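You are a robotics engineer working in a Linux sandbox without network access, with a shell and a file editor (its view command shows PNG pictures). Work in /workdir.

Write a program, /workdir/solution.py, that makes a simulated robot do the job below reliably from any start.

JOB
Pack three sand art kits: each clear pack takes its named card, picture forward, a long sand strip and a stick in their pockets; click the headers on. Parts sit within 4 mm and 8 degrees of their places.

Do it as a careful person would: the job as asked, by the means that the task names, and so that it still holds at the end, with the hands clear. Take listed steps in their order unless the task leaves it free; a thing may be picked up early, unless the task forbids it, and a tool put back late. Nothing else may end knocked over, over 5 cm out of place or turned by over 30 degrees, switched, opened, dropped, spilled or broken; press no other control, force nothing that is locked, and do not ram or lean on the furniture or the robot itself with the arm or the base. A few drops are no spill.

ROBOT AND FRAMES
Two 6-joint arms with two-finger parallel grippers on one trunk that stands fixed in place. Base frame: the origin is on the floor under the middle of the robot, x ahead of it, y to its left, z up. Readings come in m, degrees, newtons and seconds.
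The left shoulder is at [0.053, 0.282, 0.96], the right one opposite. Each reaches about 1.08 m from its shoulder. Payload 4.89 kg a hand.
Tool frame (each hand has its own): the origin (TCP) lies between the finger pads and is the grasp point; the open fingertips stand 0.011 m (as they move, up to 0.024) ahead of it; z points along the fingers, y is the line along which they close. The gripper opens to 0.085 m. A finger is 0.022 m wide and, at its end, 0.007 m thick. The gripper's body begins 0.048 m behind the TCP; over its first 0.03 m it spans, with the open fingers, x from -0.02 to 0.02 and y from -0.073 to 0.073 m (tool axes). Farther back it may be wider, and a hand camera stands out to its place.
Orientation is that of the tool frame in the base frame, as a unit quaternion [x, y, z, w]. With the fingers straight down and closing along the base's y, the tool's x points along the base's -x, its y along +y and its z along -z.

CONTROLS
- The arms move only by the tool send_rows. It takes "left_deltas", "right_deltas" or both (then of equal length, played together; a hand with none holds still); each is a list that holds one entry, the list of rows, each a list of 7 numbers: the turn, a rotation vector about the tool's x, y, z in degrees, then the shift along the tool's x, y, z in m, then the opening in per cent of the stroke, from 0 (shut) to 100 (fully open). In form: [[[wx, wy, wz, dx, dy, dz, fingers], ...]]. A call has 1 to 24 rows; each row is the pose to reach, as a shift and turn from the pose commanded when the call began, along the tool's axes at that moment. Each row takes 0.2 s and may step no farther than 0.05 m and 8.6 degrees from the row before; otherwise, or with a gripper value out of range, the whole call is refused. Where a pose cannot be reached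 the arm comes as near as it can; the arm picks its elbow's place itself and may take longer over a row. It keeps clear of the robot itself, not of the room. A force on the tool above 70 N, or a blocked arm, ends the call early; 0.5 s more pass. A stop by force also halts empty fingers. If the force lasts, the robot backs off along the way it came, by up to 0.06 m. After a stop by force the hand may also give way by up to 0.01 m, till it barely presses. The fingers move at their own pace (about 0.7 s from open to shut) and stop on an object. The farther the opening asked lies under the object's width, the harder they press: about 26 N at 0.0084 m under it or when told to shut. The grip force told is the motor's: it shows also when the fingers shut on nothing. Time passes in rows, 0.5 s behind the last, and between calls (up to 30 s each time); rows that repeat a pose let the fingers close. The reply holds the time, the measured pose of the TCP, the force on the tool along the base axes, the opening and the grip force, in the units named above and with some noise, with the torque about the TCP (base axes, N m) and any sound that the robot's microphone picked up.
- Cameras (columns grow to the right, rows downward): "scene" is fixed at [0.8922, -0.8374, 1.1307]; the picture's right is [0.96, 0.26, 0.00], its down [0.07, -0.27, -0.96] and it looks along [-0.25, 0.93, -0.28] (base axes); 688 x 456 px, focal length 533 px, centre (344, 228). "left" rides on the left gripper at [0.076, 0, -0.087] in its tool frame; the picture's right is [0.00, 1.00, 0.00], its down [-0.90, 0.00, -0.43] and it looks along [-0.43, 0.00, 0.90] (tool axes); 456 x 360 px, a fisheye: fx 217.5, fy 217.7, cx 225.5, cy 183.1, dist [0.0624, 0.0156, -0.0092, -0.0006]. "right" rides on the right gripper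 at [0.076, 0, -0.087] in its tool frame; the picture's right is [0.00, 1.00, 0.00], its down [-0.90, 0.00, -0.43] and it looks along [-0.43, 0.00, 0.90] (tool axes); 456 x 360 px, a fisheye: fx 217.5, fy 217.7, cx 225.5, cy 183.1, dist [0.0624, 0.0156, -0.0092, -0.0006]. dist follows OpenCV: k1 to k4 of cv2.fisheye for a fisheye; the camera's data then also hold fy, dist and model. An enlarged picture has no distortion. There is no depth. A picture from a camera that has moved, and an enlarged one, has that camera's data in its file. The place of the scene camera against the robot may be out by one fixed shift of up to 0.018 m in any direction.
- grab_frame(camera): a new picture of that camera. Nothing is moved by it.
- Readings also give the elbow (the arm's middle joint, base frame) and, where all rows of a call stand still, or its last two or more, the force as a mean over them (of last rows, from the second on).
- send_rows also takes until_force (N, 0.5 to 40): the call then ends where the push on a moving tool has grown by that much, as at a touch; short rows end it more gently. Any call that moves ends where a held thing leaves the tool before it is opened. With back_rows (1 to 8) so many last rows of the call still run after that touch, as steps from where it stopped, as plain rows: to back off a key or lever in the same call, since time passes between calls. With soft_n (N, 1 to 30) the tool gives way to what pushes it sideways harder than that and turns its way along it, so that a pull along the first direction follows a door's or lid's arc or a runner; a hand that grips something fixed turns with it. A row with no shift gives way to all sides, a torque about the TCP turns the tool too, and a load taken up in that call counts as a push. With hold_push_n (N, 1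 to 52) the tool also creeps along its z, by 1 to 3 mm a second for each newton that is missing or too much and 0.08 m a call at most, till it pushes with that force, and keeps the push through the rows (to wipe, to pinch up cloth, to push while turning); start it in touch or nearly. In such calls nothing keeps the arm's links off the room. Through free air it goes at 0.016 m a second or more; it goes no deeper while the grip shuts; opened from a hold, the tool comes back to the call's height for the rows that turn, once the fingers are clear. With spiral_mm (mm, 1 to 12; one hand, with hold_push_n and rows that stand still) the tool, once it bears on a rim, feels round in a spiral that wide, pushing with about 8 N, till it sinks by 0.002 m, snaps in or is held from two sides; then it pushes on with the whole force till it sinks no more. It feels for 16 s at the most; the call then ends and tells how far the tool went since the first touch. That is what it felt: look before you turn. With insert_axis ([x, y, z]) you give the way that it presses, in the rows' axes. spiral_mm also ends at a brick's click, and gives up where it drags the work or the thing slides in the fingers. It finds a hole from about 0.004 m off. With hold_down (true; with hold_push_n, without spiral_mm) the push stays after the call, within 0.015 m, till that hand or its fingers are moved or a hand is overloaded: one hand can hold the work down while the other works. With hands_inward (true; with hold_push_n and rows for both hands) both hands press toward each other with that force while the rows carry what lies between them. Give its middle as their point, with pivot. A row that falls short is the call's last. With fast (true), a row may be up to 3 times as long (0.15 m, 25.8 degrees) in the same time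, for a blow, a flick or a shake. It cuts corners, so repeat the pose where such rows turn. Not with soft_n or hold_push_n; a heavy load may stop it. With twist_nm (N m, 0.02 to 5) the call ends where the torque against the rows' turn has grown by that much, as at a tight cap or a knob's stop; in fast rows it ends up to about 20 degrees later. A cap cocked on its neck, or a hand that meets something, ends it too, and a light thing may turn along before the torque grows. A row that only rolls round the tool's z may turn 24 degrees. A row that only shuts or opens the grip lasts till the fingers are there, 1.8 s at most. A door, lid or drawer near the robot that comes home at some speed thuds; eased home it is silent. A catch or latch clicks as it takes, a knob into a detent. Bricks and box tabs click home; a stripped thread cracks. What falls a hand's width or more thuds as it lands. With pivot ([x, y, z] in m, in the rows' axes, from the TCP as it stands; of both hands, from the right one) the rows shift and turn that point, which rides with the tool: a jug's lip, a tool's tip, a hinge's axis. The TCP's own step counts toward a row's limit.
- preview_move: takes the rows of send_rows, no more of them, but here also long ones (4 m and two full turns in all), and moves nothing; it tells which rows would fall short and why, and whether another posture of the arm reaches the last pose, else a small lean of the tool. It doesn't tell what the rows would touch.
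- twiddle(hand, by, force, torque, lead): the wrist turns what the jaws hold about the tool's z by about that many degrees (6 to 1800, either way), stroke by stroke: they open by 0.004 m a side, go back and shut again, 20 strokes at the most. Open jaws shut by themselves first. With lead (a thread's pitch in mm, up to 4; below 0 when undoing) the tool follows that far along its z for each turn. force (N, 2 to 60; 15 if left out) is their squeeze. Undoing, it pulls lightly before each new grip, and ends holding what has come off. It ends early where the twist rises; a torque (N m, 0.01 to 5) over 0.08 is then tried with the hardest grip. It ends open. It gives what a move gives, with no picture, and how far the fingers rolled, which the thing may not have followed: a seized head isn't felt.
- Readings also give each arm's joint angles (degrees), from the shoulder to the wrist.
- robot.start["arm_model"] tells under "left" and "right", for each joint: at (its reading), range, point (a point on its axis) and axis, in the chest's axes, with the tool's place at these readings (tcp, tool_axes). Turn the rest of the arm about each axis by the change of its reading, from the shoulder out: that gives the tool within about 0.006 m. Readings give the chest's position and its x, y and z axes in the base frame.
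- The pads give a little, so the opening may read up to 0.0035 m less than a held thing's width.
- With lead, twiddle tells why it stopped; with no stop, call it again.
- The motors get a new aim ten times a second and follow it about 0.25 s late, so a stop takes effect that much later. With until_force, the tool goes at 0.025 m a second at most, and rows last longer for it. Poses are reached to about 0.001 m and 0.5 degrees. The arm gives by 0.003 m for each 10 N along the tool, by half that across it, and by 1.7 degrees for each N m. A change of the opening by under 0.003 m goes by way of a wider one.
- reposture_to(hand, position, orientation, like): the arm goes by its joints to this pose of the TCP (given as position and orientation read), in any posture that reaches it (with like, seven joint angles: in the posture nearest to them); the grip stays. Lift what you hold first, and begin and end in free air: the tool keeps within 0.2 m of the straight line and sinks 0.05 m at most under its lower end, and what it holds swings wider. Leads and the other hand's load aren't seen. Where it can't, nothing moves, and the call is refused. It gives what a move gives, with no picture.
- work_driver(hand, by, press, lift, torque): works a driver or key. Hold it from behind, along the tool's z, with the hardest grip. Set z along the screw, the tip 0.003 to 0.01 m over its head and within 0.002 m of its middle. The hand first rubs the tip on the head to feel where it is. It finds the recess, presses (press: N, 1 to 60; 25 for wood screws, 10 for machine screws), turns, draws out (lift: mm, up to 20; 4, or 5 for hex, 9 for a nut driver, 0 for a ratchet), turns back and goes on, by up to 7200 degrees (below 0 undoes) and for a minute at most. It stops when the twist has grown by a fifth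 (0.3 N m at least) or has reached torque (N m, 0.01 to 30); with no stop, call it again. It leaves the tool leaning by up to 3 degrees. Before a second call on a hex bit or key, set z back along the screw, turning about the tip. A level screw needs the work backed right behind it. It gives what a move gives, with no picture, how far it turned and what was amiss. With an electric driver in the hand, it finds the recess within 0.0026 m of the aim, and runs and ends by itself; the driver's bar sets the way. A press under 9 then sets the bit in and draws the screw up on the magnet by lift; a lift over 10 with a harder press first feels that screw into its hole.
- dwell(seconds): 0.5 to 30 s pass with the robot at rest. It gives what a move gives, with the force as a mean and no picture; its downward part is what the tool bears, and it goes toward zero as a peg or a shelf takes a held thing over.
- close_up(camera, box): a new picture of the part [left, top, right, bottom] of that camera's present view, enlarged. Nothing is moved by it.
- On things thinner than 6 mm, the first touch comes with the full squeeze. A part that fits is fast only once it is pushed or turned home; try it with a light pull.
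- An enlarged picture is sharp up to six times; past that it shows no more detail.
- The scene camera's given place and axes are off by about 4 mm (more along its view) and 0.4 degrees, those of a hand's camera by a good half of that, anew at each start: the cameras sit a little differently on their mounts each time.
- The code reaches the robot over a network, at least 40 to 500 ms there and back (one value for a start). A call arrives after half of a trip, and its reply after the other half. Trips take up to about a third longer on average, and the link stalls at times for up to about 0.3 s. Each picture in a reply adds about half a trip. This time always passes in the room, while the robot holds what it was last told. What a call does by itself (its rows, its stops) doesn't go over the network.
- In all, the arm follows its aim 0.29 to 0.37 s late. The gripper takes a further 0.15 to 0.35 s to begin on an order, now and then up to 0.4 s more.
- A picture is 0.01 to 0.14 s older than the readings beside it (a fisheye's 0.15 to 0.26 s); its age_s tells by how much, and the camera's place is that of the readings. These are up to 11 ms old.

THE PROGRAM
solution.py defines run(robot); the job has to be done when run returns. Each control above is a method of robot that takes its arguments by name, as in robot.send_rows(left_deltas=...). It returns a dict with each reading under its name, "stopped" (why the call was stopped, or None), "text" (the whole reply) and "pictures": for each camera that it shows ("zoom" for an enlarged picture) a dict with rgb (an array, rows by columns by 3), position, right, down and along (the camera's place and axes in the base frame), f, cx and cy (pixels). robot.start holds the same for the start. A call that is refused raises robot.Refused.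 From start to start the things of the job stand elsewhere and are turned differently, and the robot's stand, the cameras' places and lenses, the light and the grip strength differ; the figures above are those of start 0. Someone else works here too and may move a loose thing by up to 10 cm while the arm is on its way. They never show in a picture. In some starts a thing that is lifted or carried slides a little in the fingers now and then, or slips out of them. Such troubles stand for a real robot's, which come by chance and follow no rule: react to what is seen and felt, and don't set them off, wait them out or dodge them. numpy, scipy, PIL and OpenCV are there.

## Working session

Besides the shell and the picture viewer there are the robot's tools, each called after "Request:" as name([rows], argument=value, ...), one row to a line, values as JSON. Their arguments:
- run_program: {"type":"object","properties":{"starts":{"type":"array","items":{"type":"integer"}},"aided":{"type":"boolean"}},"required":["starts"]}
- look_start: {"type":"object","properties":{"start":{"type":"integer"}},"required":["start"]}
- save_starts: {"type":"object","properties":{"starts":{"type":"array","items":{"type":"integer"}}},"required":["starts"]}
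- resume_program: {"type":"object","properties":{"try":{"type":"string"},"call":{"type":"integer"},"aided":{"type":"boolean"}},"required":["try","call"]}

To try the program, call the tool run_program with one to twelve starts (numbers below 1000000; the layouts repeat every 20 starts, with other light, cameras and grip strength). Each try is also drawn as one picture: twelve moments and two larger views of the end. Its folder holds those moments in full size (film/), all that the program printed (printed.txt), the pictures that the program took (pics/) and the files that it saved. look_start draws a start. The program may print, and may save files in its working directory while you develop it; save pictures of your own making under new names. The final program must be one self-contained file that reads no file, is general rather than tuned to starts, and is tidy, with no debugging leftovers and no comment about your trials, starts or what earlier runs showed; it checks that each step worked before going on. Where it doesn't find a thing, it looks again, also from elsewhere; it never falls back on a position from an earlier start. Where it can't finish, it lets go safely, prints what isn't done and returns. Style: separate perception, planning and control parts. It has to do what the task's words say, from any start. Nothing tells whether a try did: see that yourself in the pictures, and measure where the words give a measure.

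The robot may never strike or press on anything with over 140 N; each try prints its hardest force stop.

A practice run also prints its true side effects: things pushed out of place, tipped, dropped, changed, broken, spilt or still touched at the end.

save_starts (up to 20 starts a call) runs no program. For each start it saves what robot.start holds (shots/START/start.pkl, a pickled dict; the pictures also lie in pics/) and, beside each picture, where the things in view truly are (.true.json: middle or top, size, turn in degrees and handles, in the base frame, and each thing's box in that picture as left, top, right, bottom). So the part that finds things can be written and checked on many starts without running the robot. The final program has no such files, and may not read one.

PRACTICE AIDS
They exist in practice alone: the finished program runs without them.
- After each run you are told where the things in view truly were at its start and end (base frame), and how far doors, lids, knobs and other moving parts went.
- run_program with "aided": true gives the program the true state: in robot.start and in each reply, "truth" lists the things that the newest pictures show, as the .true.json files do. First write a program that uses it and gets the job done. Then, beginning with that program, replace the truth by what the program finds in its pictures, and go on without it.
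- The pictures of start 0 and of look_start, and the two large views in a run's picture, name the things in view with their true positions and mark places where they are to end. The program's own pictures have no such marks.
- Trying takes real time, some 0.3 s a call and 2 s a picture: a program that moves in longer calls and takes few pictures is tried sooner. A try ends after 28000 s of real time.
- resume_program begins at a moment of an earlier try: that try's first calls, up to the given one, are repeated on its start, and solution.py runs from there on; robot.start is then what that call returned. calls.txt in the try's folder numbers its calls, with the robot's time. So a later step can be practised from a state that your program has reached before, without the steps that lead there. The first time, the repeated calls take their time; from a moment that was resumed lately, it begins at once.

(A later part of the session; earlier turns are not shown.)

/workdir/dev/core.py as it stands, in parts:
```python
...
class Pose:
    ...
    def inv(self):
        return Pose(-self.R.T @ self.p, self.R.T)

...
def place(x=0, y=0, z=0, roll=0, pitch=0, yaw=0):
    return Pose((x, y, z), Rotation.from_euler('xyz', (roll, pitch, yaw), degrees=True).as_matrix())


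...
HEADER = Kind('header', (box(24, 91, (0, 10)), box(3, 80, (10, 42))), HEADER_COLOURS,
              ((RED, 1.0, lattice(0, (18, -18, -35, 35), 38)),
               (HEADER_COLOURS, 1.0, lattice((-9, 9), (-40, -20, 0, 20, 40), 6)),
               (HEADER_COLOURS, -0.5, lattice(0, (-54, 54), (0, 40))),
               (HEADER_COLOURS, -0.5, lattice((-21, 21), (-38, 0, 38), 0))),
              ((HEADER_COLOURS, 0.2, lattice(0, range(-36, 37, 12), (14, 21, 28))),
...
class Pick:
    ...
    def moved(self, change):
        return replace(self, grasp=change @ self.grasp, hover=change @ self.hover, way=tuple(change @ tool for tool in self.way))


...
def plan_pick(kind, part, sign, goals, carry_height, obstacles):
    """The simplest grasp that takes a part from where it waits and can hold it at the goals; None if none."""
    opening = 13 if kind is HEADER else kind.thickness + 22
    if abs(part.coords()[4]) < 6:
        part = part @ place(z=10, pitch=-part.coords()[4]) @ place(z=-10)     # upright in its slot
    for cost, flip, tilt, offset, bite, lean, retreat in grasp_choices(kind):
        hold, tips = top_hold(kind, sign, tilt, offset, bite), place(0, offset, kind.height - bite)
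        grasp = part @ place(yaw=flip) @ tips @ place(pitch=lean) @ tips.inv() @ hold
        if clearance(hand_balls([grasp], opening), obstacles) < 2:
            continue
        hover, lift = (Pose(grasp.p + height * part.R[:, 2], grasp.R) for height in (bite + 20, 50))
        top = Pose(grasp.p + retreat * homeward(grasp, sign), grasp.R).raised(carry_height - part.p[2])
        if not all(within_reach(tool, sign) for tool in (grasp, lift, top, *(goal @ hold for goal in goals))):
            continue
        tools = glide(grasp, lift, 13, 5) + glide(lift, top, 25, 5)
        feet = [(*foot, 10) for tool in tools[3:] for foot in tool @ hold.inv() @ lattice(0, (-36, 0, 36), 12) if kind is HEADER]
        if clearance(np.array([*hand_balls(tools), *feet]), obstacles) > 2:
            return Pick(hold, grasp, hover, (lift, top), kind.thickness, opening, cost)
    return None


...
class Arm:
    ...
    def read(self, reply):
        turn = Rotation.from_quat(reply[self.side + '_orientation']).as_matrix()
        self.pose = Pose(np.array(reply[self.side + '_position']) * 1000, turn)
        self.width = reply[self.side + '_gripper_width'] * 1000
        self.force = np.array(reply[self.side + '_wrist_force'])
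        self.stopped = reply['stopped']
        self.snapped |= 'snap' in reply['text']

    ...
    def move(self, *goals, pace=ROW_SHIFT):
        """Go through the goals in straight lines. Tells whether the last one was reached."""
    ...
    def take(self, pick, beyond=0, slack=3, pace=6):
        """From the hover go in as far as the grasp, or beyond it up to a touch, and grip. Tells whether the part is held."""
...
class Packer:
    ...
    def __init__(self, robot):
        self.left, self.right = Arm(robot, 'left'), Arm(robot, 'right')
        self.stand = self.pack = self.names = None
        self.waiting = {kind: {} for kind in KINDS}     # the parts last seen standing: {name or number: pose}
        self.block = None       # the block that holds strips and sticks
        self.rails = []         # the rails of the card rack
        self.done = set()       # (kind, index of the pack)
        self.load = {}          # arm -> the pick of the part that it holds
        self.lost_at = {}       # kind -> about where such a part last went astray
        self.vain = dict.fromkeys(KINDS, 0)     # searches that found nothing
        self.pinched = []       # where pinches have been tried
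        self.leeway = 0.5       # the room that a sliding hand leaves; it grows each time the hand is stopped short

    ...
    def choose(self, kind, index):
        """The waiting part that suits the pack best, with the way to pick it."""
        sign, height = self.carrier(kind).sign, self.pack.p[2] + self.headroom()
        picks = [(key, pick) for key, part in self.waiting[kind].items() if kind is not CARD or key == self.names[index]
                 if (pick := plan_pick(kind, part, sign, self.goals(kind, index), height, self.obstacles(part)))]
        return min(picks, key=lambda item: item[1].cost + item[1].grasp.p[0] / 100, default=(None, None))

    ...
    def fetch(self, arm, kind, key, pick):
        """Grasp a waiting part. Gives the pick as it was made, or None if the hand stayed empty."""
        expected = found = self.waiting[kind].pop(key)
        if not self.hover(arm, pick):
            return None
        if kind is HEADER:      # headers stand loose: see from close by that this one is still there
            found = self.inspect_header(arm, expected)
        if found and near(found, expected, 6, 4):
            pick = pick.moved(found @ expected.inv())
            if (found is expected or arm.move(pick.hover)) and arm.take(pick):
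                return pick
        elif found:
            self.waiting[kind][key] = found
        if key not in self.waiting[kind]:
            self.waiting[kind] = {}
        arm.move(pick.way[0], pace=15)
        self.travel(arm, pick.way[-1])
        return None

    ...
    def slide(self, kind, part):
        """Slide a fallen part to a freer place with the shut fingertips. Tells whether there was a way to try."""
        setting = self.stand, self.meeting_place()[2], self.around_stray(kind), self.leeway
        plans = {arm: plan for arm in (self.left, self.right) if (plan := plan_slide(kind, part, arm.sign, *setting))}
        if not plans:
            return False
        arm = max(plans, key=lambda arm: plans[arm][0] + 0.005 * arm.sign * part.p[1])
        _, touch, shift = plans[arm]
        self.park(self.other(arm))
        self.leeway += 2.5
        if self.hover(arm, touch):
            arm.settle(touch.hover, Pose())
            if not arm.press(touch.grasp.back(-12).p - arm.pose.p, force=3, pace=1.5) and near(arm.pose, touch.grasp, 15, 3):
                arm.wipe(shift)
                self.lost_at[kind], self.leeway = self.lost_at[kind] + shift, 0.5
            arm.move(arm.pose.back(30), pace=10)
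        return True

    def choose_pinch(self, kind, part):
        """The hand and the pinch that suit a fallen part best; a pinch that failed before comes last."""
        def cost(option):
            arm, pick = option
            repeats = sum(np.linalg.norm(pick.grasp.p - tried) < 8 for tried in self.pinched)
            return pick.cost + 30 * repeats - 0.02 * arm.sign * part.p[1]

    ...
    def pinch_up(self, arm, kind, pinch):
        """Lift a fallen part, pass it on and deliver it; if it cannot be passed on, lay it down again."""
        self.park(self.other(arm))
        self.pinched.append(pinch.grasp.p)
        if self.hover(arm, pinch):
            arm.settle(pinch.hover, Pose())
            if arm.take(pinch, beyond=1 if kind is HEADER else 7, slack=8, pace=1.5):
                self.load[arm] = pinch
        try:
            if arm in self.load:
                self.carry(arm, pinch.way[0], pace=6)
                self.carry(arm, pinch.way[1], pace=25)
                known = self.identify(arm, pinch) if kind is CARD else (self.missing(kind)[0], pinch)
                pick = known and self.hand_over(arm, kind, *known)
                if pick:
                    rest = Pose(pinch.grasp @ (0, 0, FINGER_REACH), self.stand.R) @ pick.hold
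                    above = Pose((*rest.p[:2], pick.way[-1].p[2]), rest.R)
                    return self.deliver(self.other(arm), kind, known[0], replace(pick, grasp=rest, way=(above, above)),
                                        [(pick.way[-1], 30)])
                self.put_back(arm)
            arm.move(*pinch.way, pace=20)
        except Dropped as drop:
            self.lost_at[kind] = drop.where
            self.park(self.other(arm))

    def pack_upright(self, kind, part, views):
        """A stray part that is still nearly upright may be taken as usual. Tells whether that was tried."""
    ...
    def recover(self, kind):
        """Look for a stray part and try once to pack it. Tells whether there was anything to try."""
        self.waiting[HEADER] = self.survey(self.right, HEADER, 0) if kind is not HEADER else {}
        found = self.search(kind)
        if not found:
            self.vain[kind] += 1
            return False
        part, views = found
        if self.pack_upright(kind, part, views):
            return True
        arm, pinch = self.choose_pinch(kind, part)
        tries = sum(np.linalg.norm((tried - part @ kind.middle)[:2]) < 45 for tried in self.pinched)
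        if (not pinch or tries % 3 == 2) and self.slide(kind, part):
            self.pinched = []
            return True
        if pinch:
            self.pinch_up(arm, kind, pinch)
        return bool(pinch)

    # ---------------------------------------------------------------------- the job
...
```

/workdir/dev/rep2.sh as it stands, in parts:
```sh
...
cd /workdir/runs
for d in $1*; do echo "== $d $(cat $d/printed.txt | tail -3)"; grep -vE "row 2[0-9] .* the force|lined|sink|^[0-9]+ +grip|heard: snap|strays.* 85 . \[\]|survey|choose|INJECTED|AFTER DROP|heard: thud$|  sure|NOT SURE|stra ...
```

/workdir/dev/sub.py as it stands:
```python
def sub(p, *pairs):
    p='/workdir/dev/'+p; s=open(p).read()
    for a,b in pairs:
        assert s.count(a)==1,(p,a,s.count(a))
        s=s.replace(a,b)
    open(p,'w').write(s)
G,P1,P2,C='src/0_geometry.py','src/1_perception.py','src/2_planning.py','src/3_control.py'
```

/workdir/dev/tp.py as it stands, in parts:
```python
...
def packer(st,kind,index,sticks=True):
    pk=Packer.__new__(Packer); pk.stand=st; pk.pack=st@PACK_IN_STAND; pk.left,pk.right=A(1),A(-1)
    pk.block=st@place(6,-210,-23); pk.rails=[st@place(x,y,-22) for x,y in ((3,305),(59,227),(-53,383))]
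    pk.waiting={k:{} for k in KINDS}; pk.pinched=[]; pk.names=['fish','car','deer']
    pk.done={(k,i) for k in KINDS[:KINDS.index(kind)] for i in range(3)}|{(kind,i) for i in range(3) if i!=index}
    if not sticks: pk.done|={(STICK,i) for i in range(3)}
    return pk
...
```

```bash
cd /workdir/runs; for d in 041*; do echo "== $d"; cat $d/printed.txt; grep -vE "lined|sink|heard: snap|  strays|grip " $d/said.txt | sed -E 's/ +/ /g; s/; the commanded.*//; s/the force on the tool changed by as much as was asked/touch/' | cut -c1-150; done
```

```text
== 041_start501
38 survey strip 0 {0: [772.0, -95.0, 1.0], 1: [712.0, -95.0, -0.0], 2: [651.0, -95.0, 1.0]}
42 survey header 0 {0: [834.0, -208.0, -7.0], 1: [804.0, -346.0, 42.0], 2: [708.0, -245.0, 66.0]}
42 choose header 0 0 [708, -245, 760, 0, 0, 66]
42 choose header 0 0 [708, -245, 760, 0, 0, 66]
61 take right True off [-1.5 1.8 -0.8] 3.6 [0.2 0.5 0.4]
72 ! right [658.3 186.2 962.7] 12.9 heard: thud
73 INJECTED DROP at [-50, 75, 130]
77 TRUTH [([-48, 71, -6], -90.0, 0)]
81 survey header 0 {0: [656.0, 186.0, 0.0], 1: [834.0, -208.0, -7.0], 2: [804.0, -346.0, 42.0]}
125 SEARCH header [-48, 71, -7] [-87.6 0.4 -90. ]
133 choose header 0 88 [658, 186, 759, 0, 0, -178]
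145 ! right [650.9 188.5 805.6] 12.8 stopped in row 7 (right hand): touch
147 take right True off [ 1.1 2.3 -4. ] 3.8 [-2.7 -0.9 3. ]
179 sure header 0
179 RESULT header recovered wall 247
187 survey header 0 {0: [834.0, -209.0, -7.0], 1: [804.0, -347.0, 42.0]}
187 choose header 1 0 [804, -347, 760, 0, 0, 42]
187 choose header 1 0 [804, -347, 760, 0, 0, 42]
204 take right True off [ 0.2 0.5 -0.9] 3.6 [ 0. 0.4 -0.2]
215 ! right [656.3 129.7 983.8] 12.9 heard: thud
216 INJECTED DROP at [-49, 17, 155]
220 TRUTH [([-49, 17, -6], -90.0, 0)]
224 survey header 0 {0: [655.0, 131.0, -0.0], 1: [834.0, -208.0, -7.0]}
266 SEARCH header [-50, 17, -7] [ -39. 0.7 -140.5]
274 choose header 1 88 [656, 132, 759, 0, -1, -179]
286 ! right [647.3 130.6 810.9] 13.0 stopped in row 7 (right hand): touch
286 take right False off [-3.2 3. -8.1] 13.0 [-0.8 1. 0.6]
290 FETCH FAILED
332 SEARCH header [-52, 17, -7] [-129.3 0.3 -50.1]
340 choose header 1 88 [654, 132, 759, 0, 0, -179]
352 ! right [645.2 131.9 807.6] 13.1 stopped in row 7 (right hand): touch
352 take right False off [-1.5 1.6 -5.1] 13.1 [ 0.2 -0.6 0.3]
356 FETCH FAILED
399 SEARCH header [-54, 17, -7] [-61.3 1.4 62.2]
406 choose header 1 88 [652, 132, 760, 1, 1, 1]
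420 take right True off [-0.1 0.3 -0.1] 3.3 [-0.5 -0.2 2.7]
452 sure header 1
452 RESULT header recovered wall 570
460 survey header 0 {0: [834.0, -208.0, -7.0]}
460 choose header 2 0 [834, -208, 759, 0, 0, -7]
463 choose header 2 0 [834, -208, 759, 0, 0, -7]
475 take right True off [ 0.2 -1.5 0.1] 3.5 [-0.2 0. -0.3]
485 ! right [661. 129.4 986.1] 13.1 heard: thud
487 INJECTED DROP at [-49, 18, 155]
491 TRUTH [([-45, 16, -6], 91.0, 0)]
494 survey header 0 {0: [659.0, 130.0, 0.0]}
536 SEARCH header [-45, 16, -6] [-37.1 0.3 38. ]
543 choose header 2 88 [661, 131, 760, 0, 0, 1]
555 ! right [652.1 130. 810.2] 12.6 stopped in row 7 (right hand): touch
555 take right False off [-1.3 -2.6 -7.9] 12.6 [ 0.2 -0.3 0. ]
559 FETCH FAILED
602 SEARCH header [-47, 16, -7] [ -72.5 0.5 -106.5]
610 choose header 2 88 [660, 131, 759, 0, 0, -179]
623 take right True off [-0.5 -2.1 -2.8] 3.7 [-0.1 0.1 0.5]
659 sure header 2
659 RESULT header recovered wall 747
== 041_start502
37 survey strip 0 {0: [772.0, -195.0, 0.0], 1: [712.0, -195.0, -0.0], 2: [651.0, -195.0, 0.0]}
41 survey header 0 {0: [830.0, -314.0, -4.0], 1: [617.0, -84.0, 5.0], 2: [728.0, -402.0, -37.0]}
41 choose header 0 0 [617, -84, 760, 0, 0, 5]
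41 choose header 0 0 [617, -84, 760, 0, 0, 5]
57 take right True off [0.6 0.1 0.4] 3.7 [ 0.4 -0.7 0.4]
66 ! right [656.2 -5. 960.4] 12.9 heard: thud
67 INJECTED DROP at [-50, -19, 130]
72 TRUTH [([-50, -18, -5], -90.0, 0)]
75 survey header 0 {0: [656.0, -1.0, -1.0], 1: [830.0, -314.0, -4.0], 2: [728.0, -402.0, -37.0]}
117 SEARCH header [-51, -18, -7] [ 31.9 0.2 148. ]
117 choose header 0 88 [656, -3, 759, 0, 0, 180]
138 take right True off [ 0.4 -0.5 -0.7] 3.6 [0.1 1.1 2.3]
171 sure header 0
171 RESULT header recovered wall 236
180 survey header 0 {0: [830.0, -314.0, -4.0], 1: [728.0, -402.0, -37.0]}
180 choose header 1 0 [728, -402, 759, 0, 0, -37]
180 choose header 1 0 [728, -402, 759, 0, 0, -37]
193 take right True off [-0.4 -0.5 0.1] 3.5 [-0.3 0.2 0.1]
204 ! right [656.3 -12.4 986.2] 12.9 heard: thud
205 INJECTED DROP at [-50, -26, 155]
209 TRUTH [([-49, -26, -5], -90.0, 0)]
212 survey header 0 {0: [656.0, -10.0, -1.0], 1: [830.0, -314.0, -4.0]}
254 SEARCH header [-50, -26, -7] [-16.9 0.6 16.7]
254 choose header 1 88 [656, -11, 759, 0, 1, 0]
267 ! right [648.5 -10.9 801.2] 13.3 stopped in row 7 (right hand): touch
269 take right True off [-0.9 -0.3 -0.6] 3.5 [-0.4 0.2 1.9]
294 sure header 1
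294 RESULT header recovered wall 399
302 survey header 0 {0: [830.0, -314.0, -4.0]}
302 choose header 2 0 [830, -314, 759, 0, 0, -4]
302 choose header 2 0 [830, -314, 759, 0, 0, -4]
316 take right True off [ 0.2 -0.2 -0.7] 3.4 [-0.4 -0.8 0.4]
326 ! right [655.8 -49.6 986.4] 12.6 heard: thud
328 INJECTED DROP at [-50, -62, 155]
332 TRUTH [([-50, -63, -5], -90.0, 0)]
334 survey header 0 {0: [655.0, -47.0, 0.0]}
376 SEARCH header [-51, -62, -8] [ 106.6 1.9 -106.1]
376 choose header 2 88 [655, -48, 758, -2, -1, 0]
389 ! right [648.3 -48.5 804.1] 13.3 stopped in row 7 (right hand): touch
391 take right True off [-0.1 -1.3 -3.7] 3.6 [0.2 0.4 2.9]
418 sure header 2
418 RESULT header recovered wall 550
== 041_start504
36 survey strip 0 {0: [872.0, -195.0, 0.0], 1: [813.0, -195.0, -0.0], 2: [752.0, -195.0, 1.0]}
39 survey header 0 {0: [874.0, -299.0, -47.0], 1: [851.0, -416.0, -87.0], 2: [946.0, -106.0, 72.0]}
39 choose header 0 5 [851, -416, 760, 0, 0, -87]
39 choose header 0 5 [851, -416, 760, 0, 0, -87]
52 take right True off [ 1.6 -1.3 0.9] 3.4 [ 0.7 -0.1 0.1]
68 INJECTED LAY at -47.7 -25.6
74 TRUTH [([-47, -26, -6], 90.0, 0)]
76 survey header 0 {0: [761.0, -11.0, 0.0], 1: [874.0, -298.0, -47.0], 2: [946.0, -106.0, 72.0]}
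112 SEARCH header [-46, -27, -6] [-2.5 3.7 0. ]
117 choose header 0 93 [759, -11, 760, 0, 4, -2]
126 FETCH FAILED
126 choose header 0 93 [760, -10, 759, 0, 0, 0]
135 ! right [749.7 -15.1 811.7] 12.8 stopped in row 7 (right hand): touch
135 take right False off [ -0.9 -2.7 -10.3] 12.8 [ 0.1 0.4 -0.4]
139 FETCH FAILED
176 SEARCH header [-49, -27, -6] [-179.9 0.4 0. ]
176 choose header 0 93 [758, -11, 760, 0, 0, -180]
196 take right True off [-1.6 1.7 -0.8] 3.5 [-1.9 1.2 1.7]
225 sure header 0
225 RESULT header recovered wall 300
232 survey header 0 {0: [874.0, -298.0, -47.0], 1: [946.0, -106.0, 72.0]}
232 choose header 1 0 [874, -298, 760, 0, 0, -47]
232 choose header 1 0 [874, -298, 760, 0, 0, -47]
244 take right True off [-0.8 1.2 -1.5] 3.6 [ 1.1 -0.5 0.7]
254 ! right [754.3 106.7 987.3] 12.6 heard: thud
256 INJECTED DROP at [-51, 94, 155]
259 TRUTH [([-53, 94, -6], -90.0, 0)]
262 survey header 0 {0: [756.0, 109.0, -0.0], 1: [945.0, -106.0, 72.0]}
305 SEARCH header [-53, 93, -5] [-89.5 1.5 90. ]
312 choose header 1 88 [754, 109, 761, 1, 0, 0]
324 take right True off [ 0. 0.3 -0.7] 3.9 [-0.7 0.9 2.1]
354 sure header 1
354 RESULT header recovered wall 488
362 survey header 0 {0: [945.0, -105.0, 72.0]}
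362 choose header 2 20 [945, -105, 760, 0, 0, 72]
362 choose header 2 20 [945, -105, 760, 0, 0, 72]
374 take right True off [ 0.4 0.9 -0.3] 3.4 [-0.4 0.2 0.2]
385 ! right [758. 17.1 984.1] 12.9 heard: thud
386 INJECTED DROP at [-51, 7, 155]
391 TRUTH [([-49, 8, -6], 90.0, 0)]
393 survey header 0 {0: [759.0, 23.0, -1.0]}
428 SEARCH header [-48, 8, -6] [-159.6 0.2 -20.7]
435 choose header 2 88 [759, 23, 760, 0, 0, 180]
447 ! right [750. 25.6 804.1] 13.5 stopped in row 7 (right hand): touch
448 take right True off [ 1.7 0.7 -3.2] 3.4 [0. 0.5 2.1]
482 sure header 2
482 RESULT header recovered wall 609
== 041_start508
35 survey strip 0 {0: [762.0, -195.0, 0.0], 1: [823.0, -195.0, 0.0], 2: [702.0, -195.0, 1.0]}
39 survey header 0 {0: [885.0, -391.0, -28.0], 1: [729.0, -449.0, 48.0], 2: [726.0, -321.0, -79.0]}
39 choose header 0 0 [726, -321, 759, 0, 0, -79]
39 choose header 0 0 [726, -321, 759, 0, 0, -79]
51 take right True off [ 0.2 -0.4 -0.7] 3.6 [-0.5 -0.6 0. ]
68 INJECTED LAY at -52.4 -42.3
74 TRUTH [([-53, -46, -5], 89.0, 0)]
76 survey header 0 {0: [702.0, -30.0, -1.0], 1: [885.0, -391.0, -28.0], 2: [729.0, -449.0, 48.0]}
116 SEARCH header [-53, -46, -6] [-172.4 0.8 0. ]
121 choose header 0 75 [703, -30, 760, 0, 1, -172]
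136 FETCH FAILED
136 choose header 0 88 [703, -30, 759, 0, 0, -180]
145 ! right [693.1 -26.4 809.5] 12.7 stopped in row 7 (right hand): touch
145 take right False off [ 1.8 1.8 -7.8] 12.7 [ 1.2 -0.5 -0.6]
150 FETCH FAILED
191 SEARCH header [-56, -45, -6] [-176.7 1.1 0. ]
191 choose header 0 60 [700, -30, 760, 0, 1, -177]
212 take right True off [-1.1 0.5 -1.5] 3.6 [-1.2 1.2 2.8]
243 sure header 0
243 RESULT header recovered wall 320
251 survey header 0 {0: [885.0, -391.0, -28.0], 1: [730.0, -449.0, 48.0]}
251 choose header 1 0 [730, -449, 759, 0, 0, 48]
251 choose header 1 0 [730, -449, 759, 0, 0, 48]
267 take right True off [-0.8 -0.9 0.4] 3.5 [0. 0.2 0. ]
277 ! right [710.4 -83.2 986.7] 13.1 heard: thud
278 INJECTED DROP at [-48, -96, 155]
282 TRUTH [([-46, -99, -5], 90.0, 0)]
284 survey header 0 {0: [710.0, -83.0, 0.0], 1: [885.0, -391.0, -28.0]}
324 SEARCH header [-46, -99, -6] [-176.3 1.2 180. ]
324 choose header 1 88 [711, -83, 760, 0, -1, 4]
336 ! right [702.2 -83.1 806.9] 13.0 stopped in row 7 (right hand): touch
336 take right False off [-1.4 -1.4 -4.7] 13.0 [ 0.3 -0.6 -0.7]
340 FETCH FAILED
382 SEARCH header [-48, -98, -5] [ 179.4 1.3 -180. ]
382 choose header 1 85 [708, -82, 760, 0, -1, -1]
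394 ! right [ 710.6 -120.8 833.2] 12.8 stopped in row 3 (right hand): touch
394 take right False off [-14.4 0.1 -22. ] 12.8 [-0.2 -0.5 -0.5]
397 FETCH FAILED
439 SEARCH header [-48, -97, -5] [-179.4 1.3 180. ]
439 choose header 1 85 [708, -82, 761, 0, -1, 1]
451 ! right [ 712.6 -119.7 831.1] 12.5 stopped in row 4 (right hand): touch
451 take right False off [-14. -1.8 -20. ] 12.5 [ 0.9 -0.2 -0.1]
454 FETCH FAILED
497 SEARCH header [-48, -98, -5] [179.4 1.6 0. ]
497 choose header 1 85 [709, -82, 760, 0, 2, 179]
508 ! right [ 711.3 -121.3 831.4] 12.7 stopped in row 4 (right hand): touch
508 take right False off [-13.1 -0.1 -21. ] 12.7 [0.4 1.5 0.9]
512 FETCH FAILED
554 SEARCH header [-48, -98, -6] [178.5 1.1 0. ]
554 choose header 1 85 [709, -82, 760, 0, 1, 179]
566 ! right [ 710.5 -120. 831.7] 13.1 stopped in row 3 (right hand): touch
566 take right False off [-14.3 0.3 -20.4] 13.1 [0. 0.2 0.9]
570 FETCH FAILED
612 SEARCH header [-48, -98, -6] [-175.9 1.1 180. ]
612 choose header 1 88 [708, -82, 760, 0, -1, 4]
624 ! right [699.6 -82.4 808.8] 12.9 stopped in row 7 (right hand): touch
624 take right False off [-1.4 -2. -6.6] 12.9 [ 0.7 -0.7 -0.7]
628 FETCH FAILED
628 RESULT header LOST wall 703
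633 TRUTH [([-51, -98, -5], 92.0, 0)]
```

```bash
cd /workdir/dev; cat > /tmp/e.py <<'EOF'
exec(open('sub.py').read())
sub(P2,("""    opening = 13 if kind is HEADER else kind.thickness + 22
    if abs(part""","""    if abs(part"""),
("""        grasp = part @ place(yaw=flip) @ tips @ place(pitch=lean) @ tips.inv() @ hold
""","""        grasp = part @ place(yaw=flip) @ tips @ place(pitch=lean) @ tips.inv() @ hold
        opening = max(13, 6 + 2 * bite * np.sin(np.radians(abs(lean)))) if kind is HEADER else kind.thickness + 22
"""))
sub(C,("""        self.pinched = []       # where pinches have been tried
""","""        self.tried = []         # where grasps have been tried since the last slide
"""),
("""            pick = pick.moved(found @ expected.inv())
            if (found is expected or arm.move(pick.hover)) and arm.take(pick):
                return pick
""","""            pick = pick.moved(found @ expected.inv())
            if (found is expected or arm.move(pick.hover)) and arm.take(pick):
                return pick
            self.tried.append(pick.grasp.p)
"""),
("""        self.leeway += 2.5
""","""        self.leeway, self.tried = self.leeway + 2.5, []
"""),
("for tried in self.pinched)\n            return pick.cost","for tried in self.tried)\n            return pick.cost"),
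("self.pinched.append(pinch.grasp.p)","self.tried.append(pinch.grasp.p)"),
("""        if self.pack_upright(kind, part, views):
            return True
        arm, pinch = self.choose_pinch(kind, part)
        tries = sum(np.linalg.norm((tried - part @ kind.middle)[:2]) < 45 for tried in self.pinched)
        if (not pinch or tries % 3 == 2) and self.slide(kind, part):
            self.pinched = []
            return True
        if pinch:
            self.pinch_up(arm, kind, pinch)
        return bool(pinch)
""","""        tries = sum(np.linalg.norm((tried - part @ kind.middle)[:2]) < 45 for tried in self.tried)
        if tries % 3 == 2 and self.slide(kind, part) or self.pack_upright(kind, part, views):
            return True
        arm, pinch = self.choose_pinch(kind, part)
        if not pinch:
            return self.slide(kind, part)
        self.pinch_up(arm, kind, pinch)
        return True
"""))
EOF
python3 /tmp/e.py; sed -i 's/pk.pinched=\[\]/pk.tried=[]/' tp.py; grep -n pinched src/*.py *.py | grep -v core.py | cut -c1-120
cat > th.py <<'EOF'
exec(open('/workdir/dev/tp.py').read().split("if __name__")[0])
for sx,sy in ((656,-35),(756,15),(856,15),(706,115)):
  st=place(sx,sy,787)
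  for on in (0,2):
    for y in (-100,0,100):
      row=[]
      for x in (-41.5,-44,-47,-50,-54,-58):
        pk=packer(st,HEADER,2); 
        if not on: pk.done={d for d in pk.done if d[0] is not HEADER}
        pk.waiting[HEADER]={0:st@place(x,y,-27)}
        p=pk.choose(HEADER,2)[1]
        row.append(p and f'{p.cost:.0f}/{p.opening:.0f}')
      print(sx,sy,on,y,row)
EOF
python3 th.py
```

```text
src/2_planning.py:410:    """The pose in which one hand offers a pinched part, and how the other hand takes it by its to
src/3_control.py:535:        """Hold a pinched card up and read it. Gives its pack and the pinch in its true frame, or N
src/3_control.py:549:        """Pass a pinched part to the other hand, which takes it by the top. Gives that hand's pick
656 -35 0 -100 ['128/18', '117/26', '85/13', '85/13', '61/13', '60/17']
656 -35 0 0 ['128/18', '117/26', '88/22', '88/22', '88/22', '60/17']
656 -35 0 100 ['128/18', '117/26', '88/22', '85/13', '69/13', '60/17']
656 -35 2 -100 ['128/18', '117/26', '85/13', '85/13', '61/13', '60/17']
656 -35 2 0 ['128/18', '117/26', '88/22', '88/22', '88/22', '60/17']
656 -35 2 100 ['128/18', '117/26', '88/22', '88/22', '74/13', '60/17']
756 15 0 -100 ['128/18', '117/26', '85/13', '85/13', '61/13', '60/17']
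756 15 0 0 ['128/18', '117/26', '88/22', '88/22', '88/22', '60/17']
756 15 0 100 ['128/18', '117/26', '88/22', '88/22', '88/22', '60/17']
756 15 2 -100 ['128/18', '117/26', '85/13', '85/13', '61/13', '60/17']
756 15 2 0 ['128/18', '117/26', '88/22', '88/22', '88/22', '60/17']
756 15 2 100 ['128/18', '117/26', '88/22', '88/22', '88/22', '60/17']
856 15 0 -100 ['128/18', '117/26', '85/13', '85/13', '61/13', '60/17']
856 15 0 0 ['128/18', '117/26', '88/22', '88/22', '88/22', '60/17']
856 15 0 100 ['128/18', '117/26', '88/22', '88/22', '88/22', '60/17']
856 15 2 -100 ['128/18', '117/26', '85/13', '85/13', '61/13', '60/17']
856 15 2 0 ['128/18', '117/26', '88/22', '88/22', '88/22', '60/17']
856 15 2 100 ['128/18', '117/26', '88/22', '88/22', '88/22', '60/17']
706 115 0 -100 ['128/18', '117/26', '85/13', '85/13', '61/13', '60/17']
706 115 0 0 ['128/18', '117/26', '88/22', '88/22', '88/22', '60/17']
706 115 0 100 ['128/18', '117/26', '88/22', '88/22', '88/22', '60/17']
706 115 2 -100 ['128/18', '117/26', '85/13', '85/13', '61/13', '60/17']
706 115 2 0 ['128/18', '117/26', '88/22', '88/22', '88/22', '60/17']
706 115 2 100 ['128/18', '117/26', '88/22', '88/22', '88/22', '60/17']
```

```bash
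cd /workdir/dev; sed -i 's/\[:2\]) < 45 for tried/[:2]) < 55 for tried/' src/3_control.py; ./build.sh spy.py; rm -rf src_v6; cp -r src src_v6
```

```text
1922 ../solution.py
```

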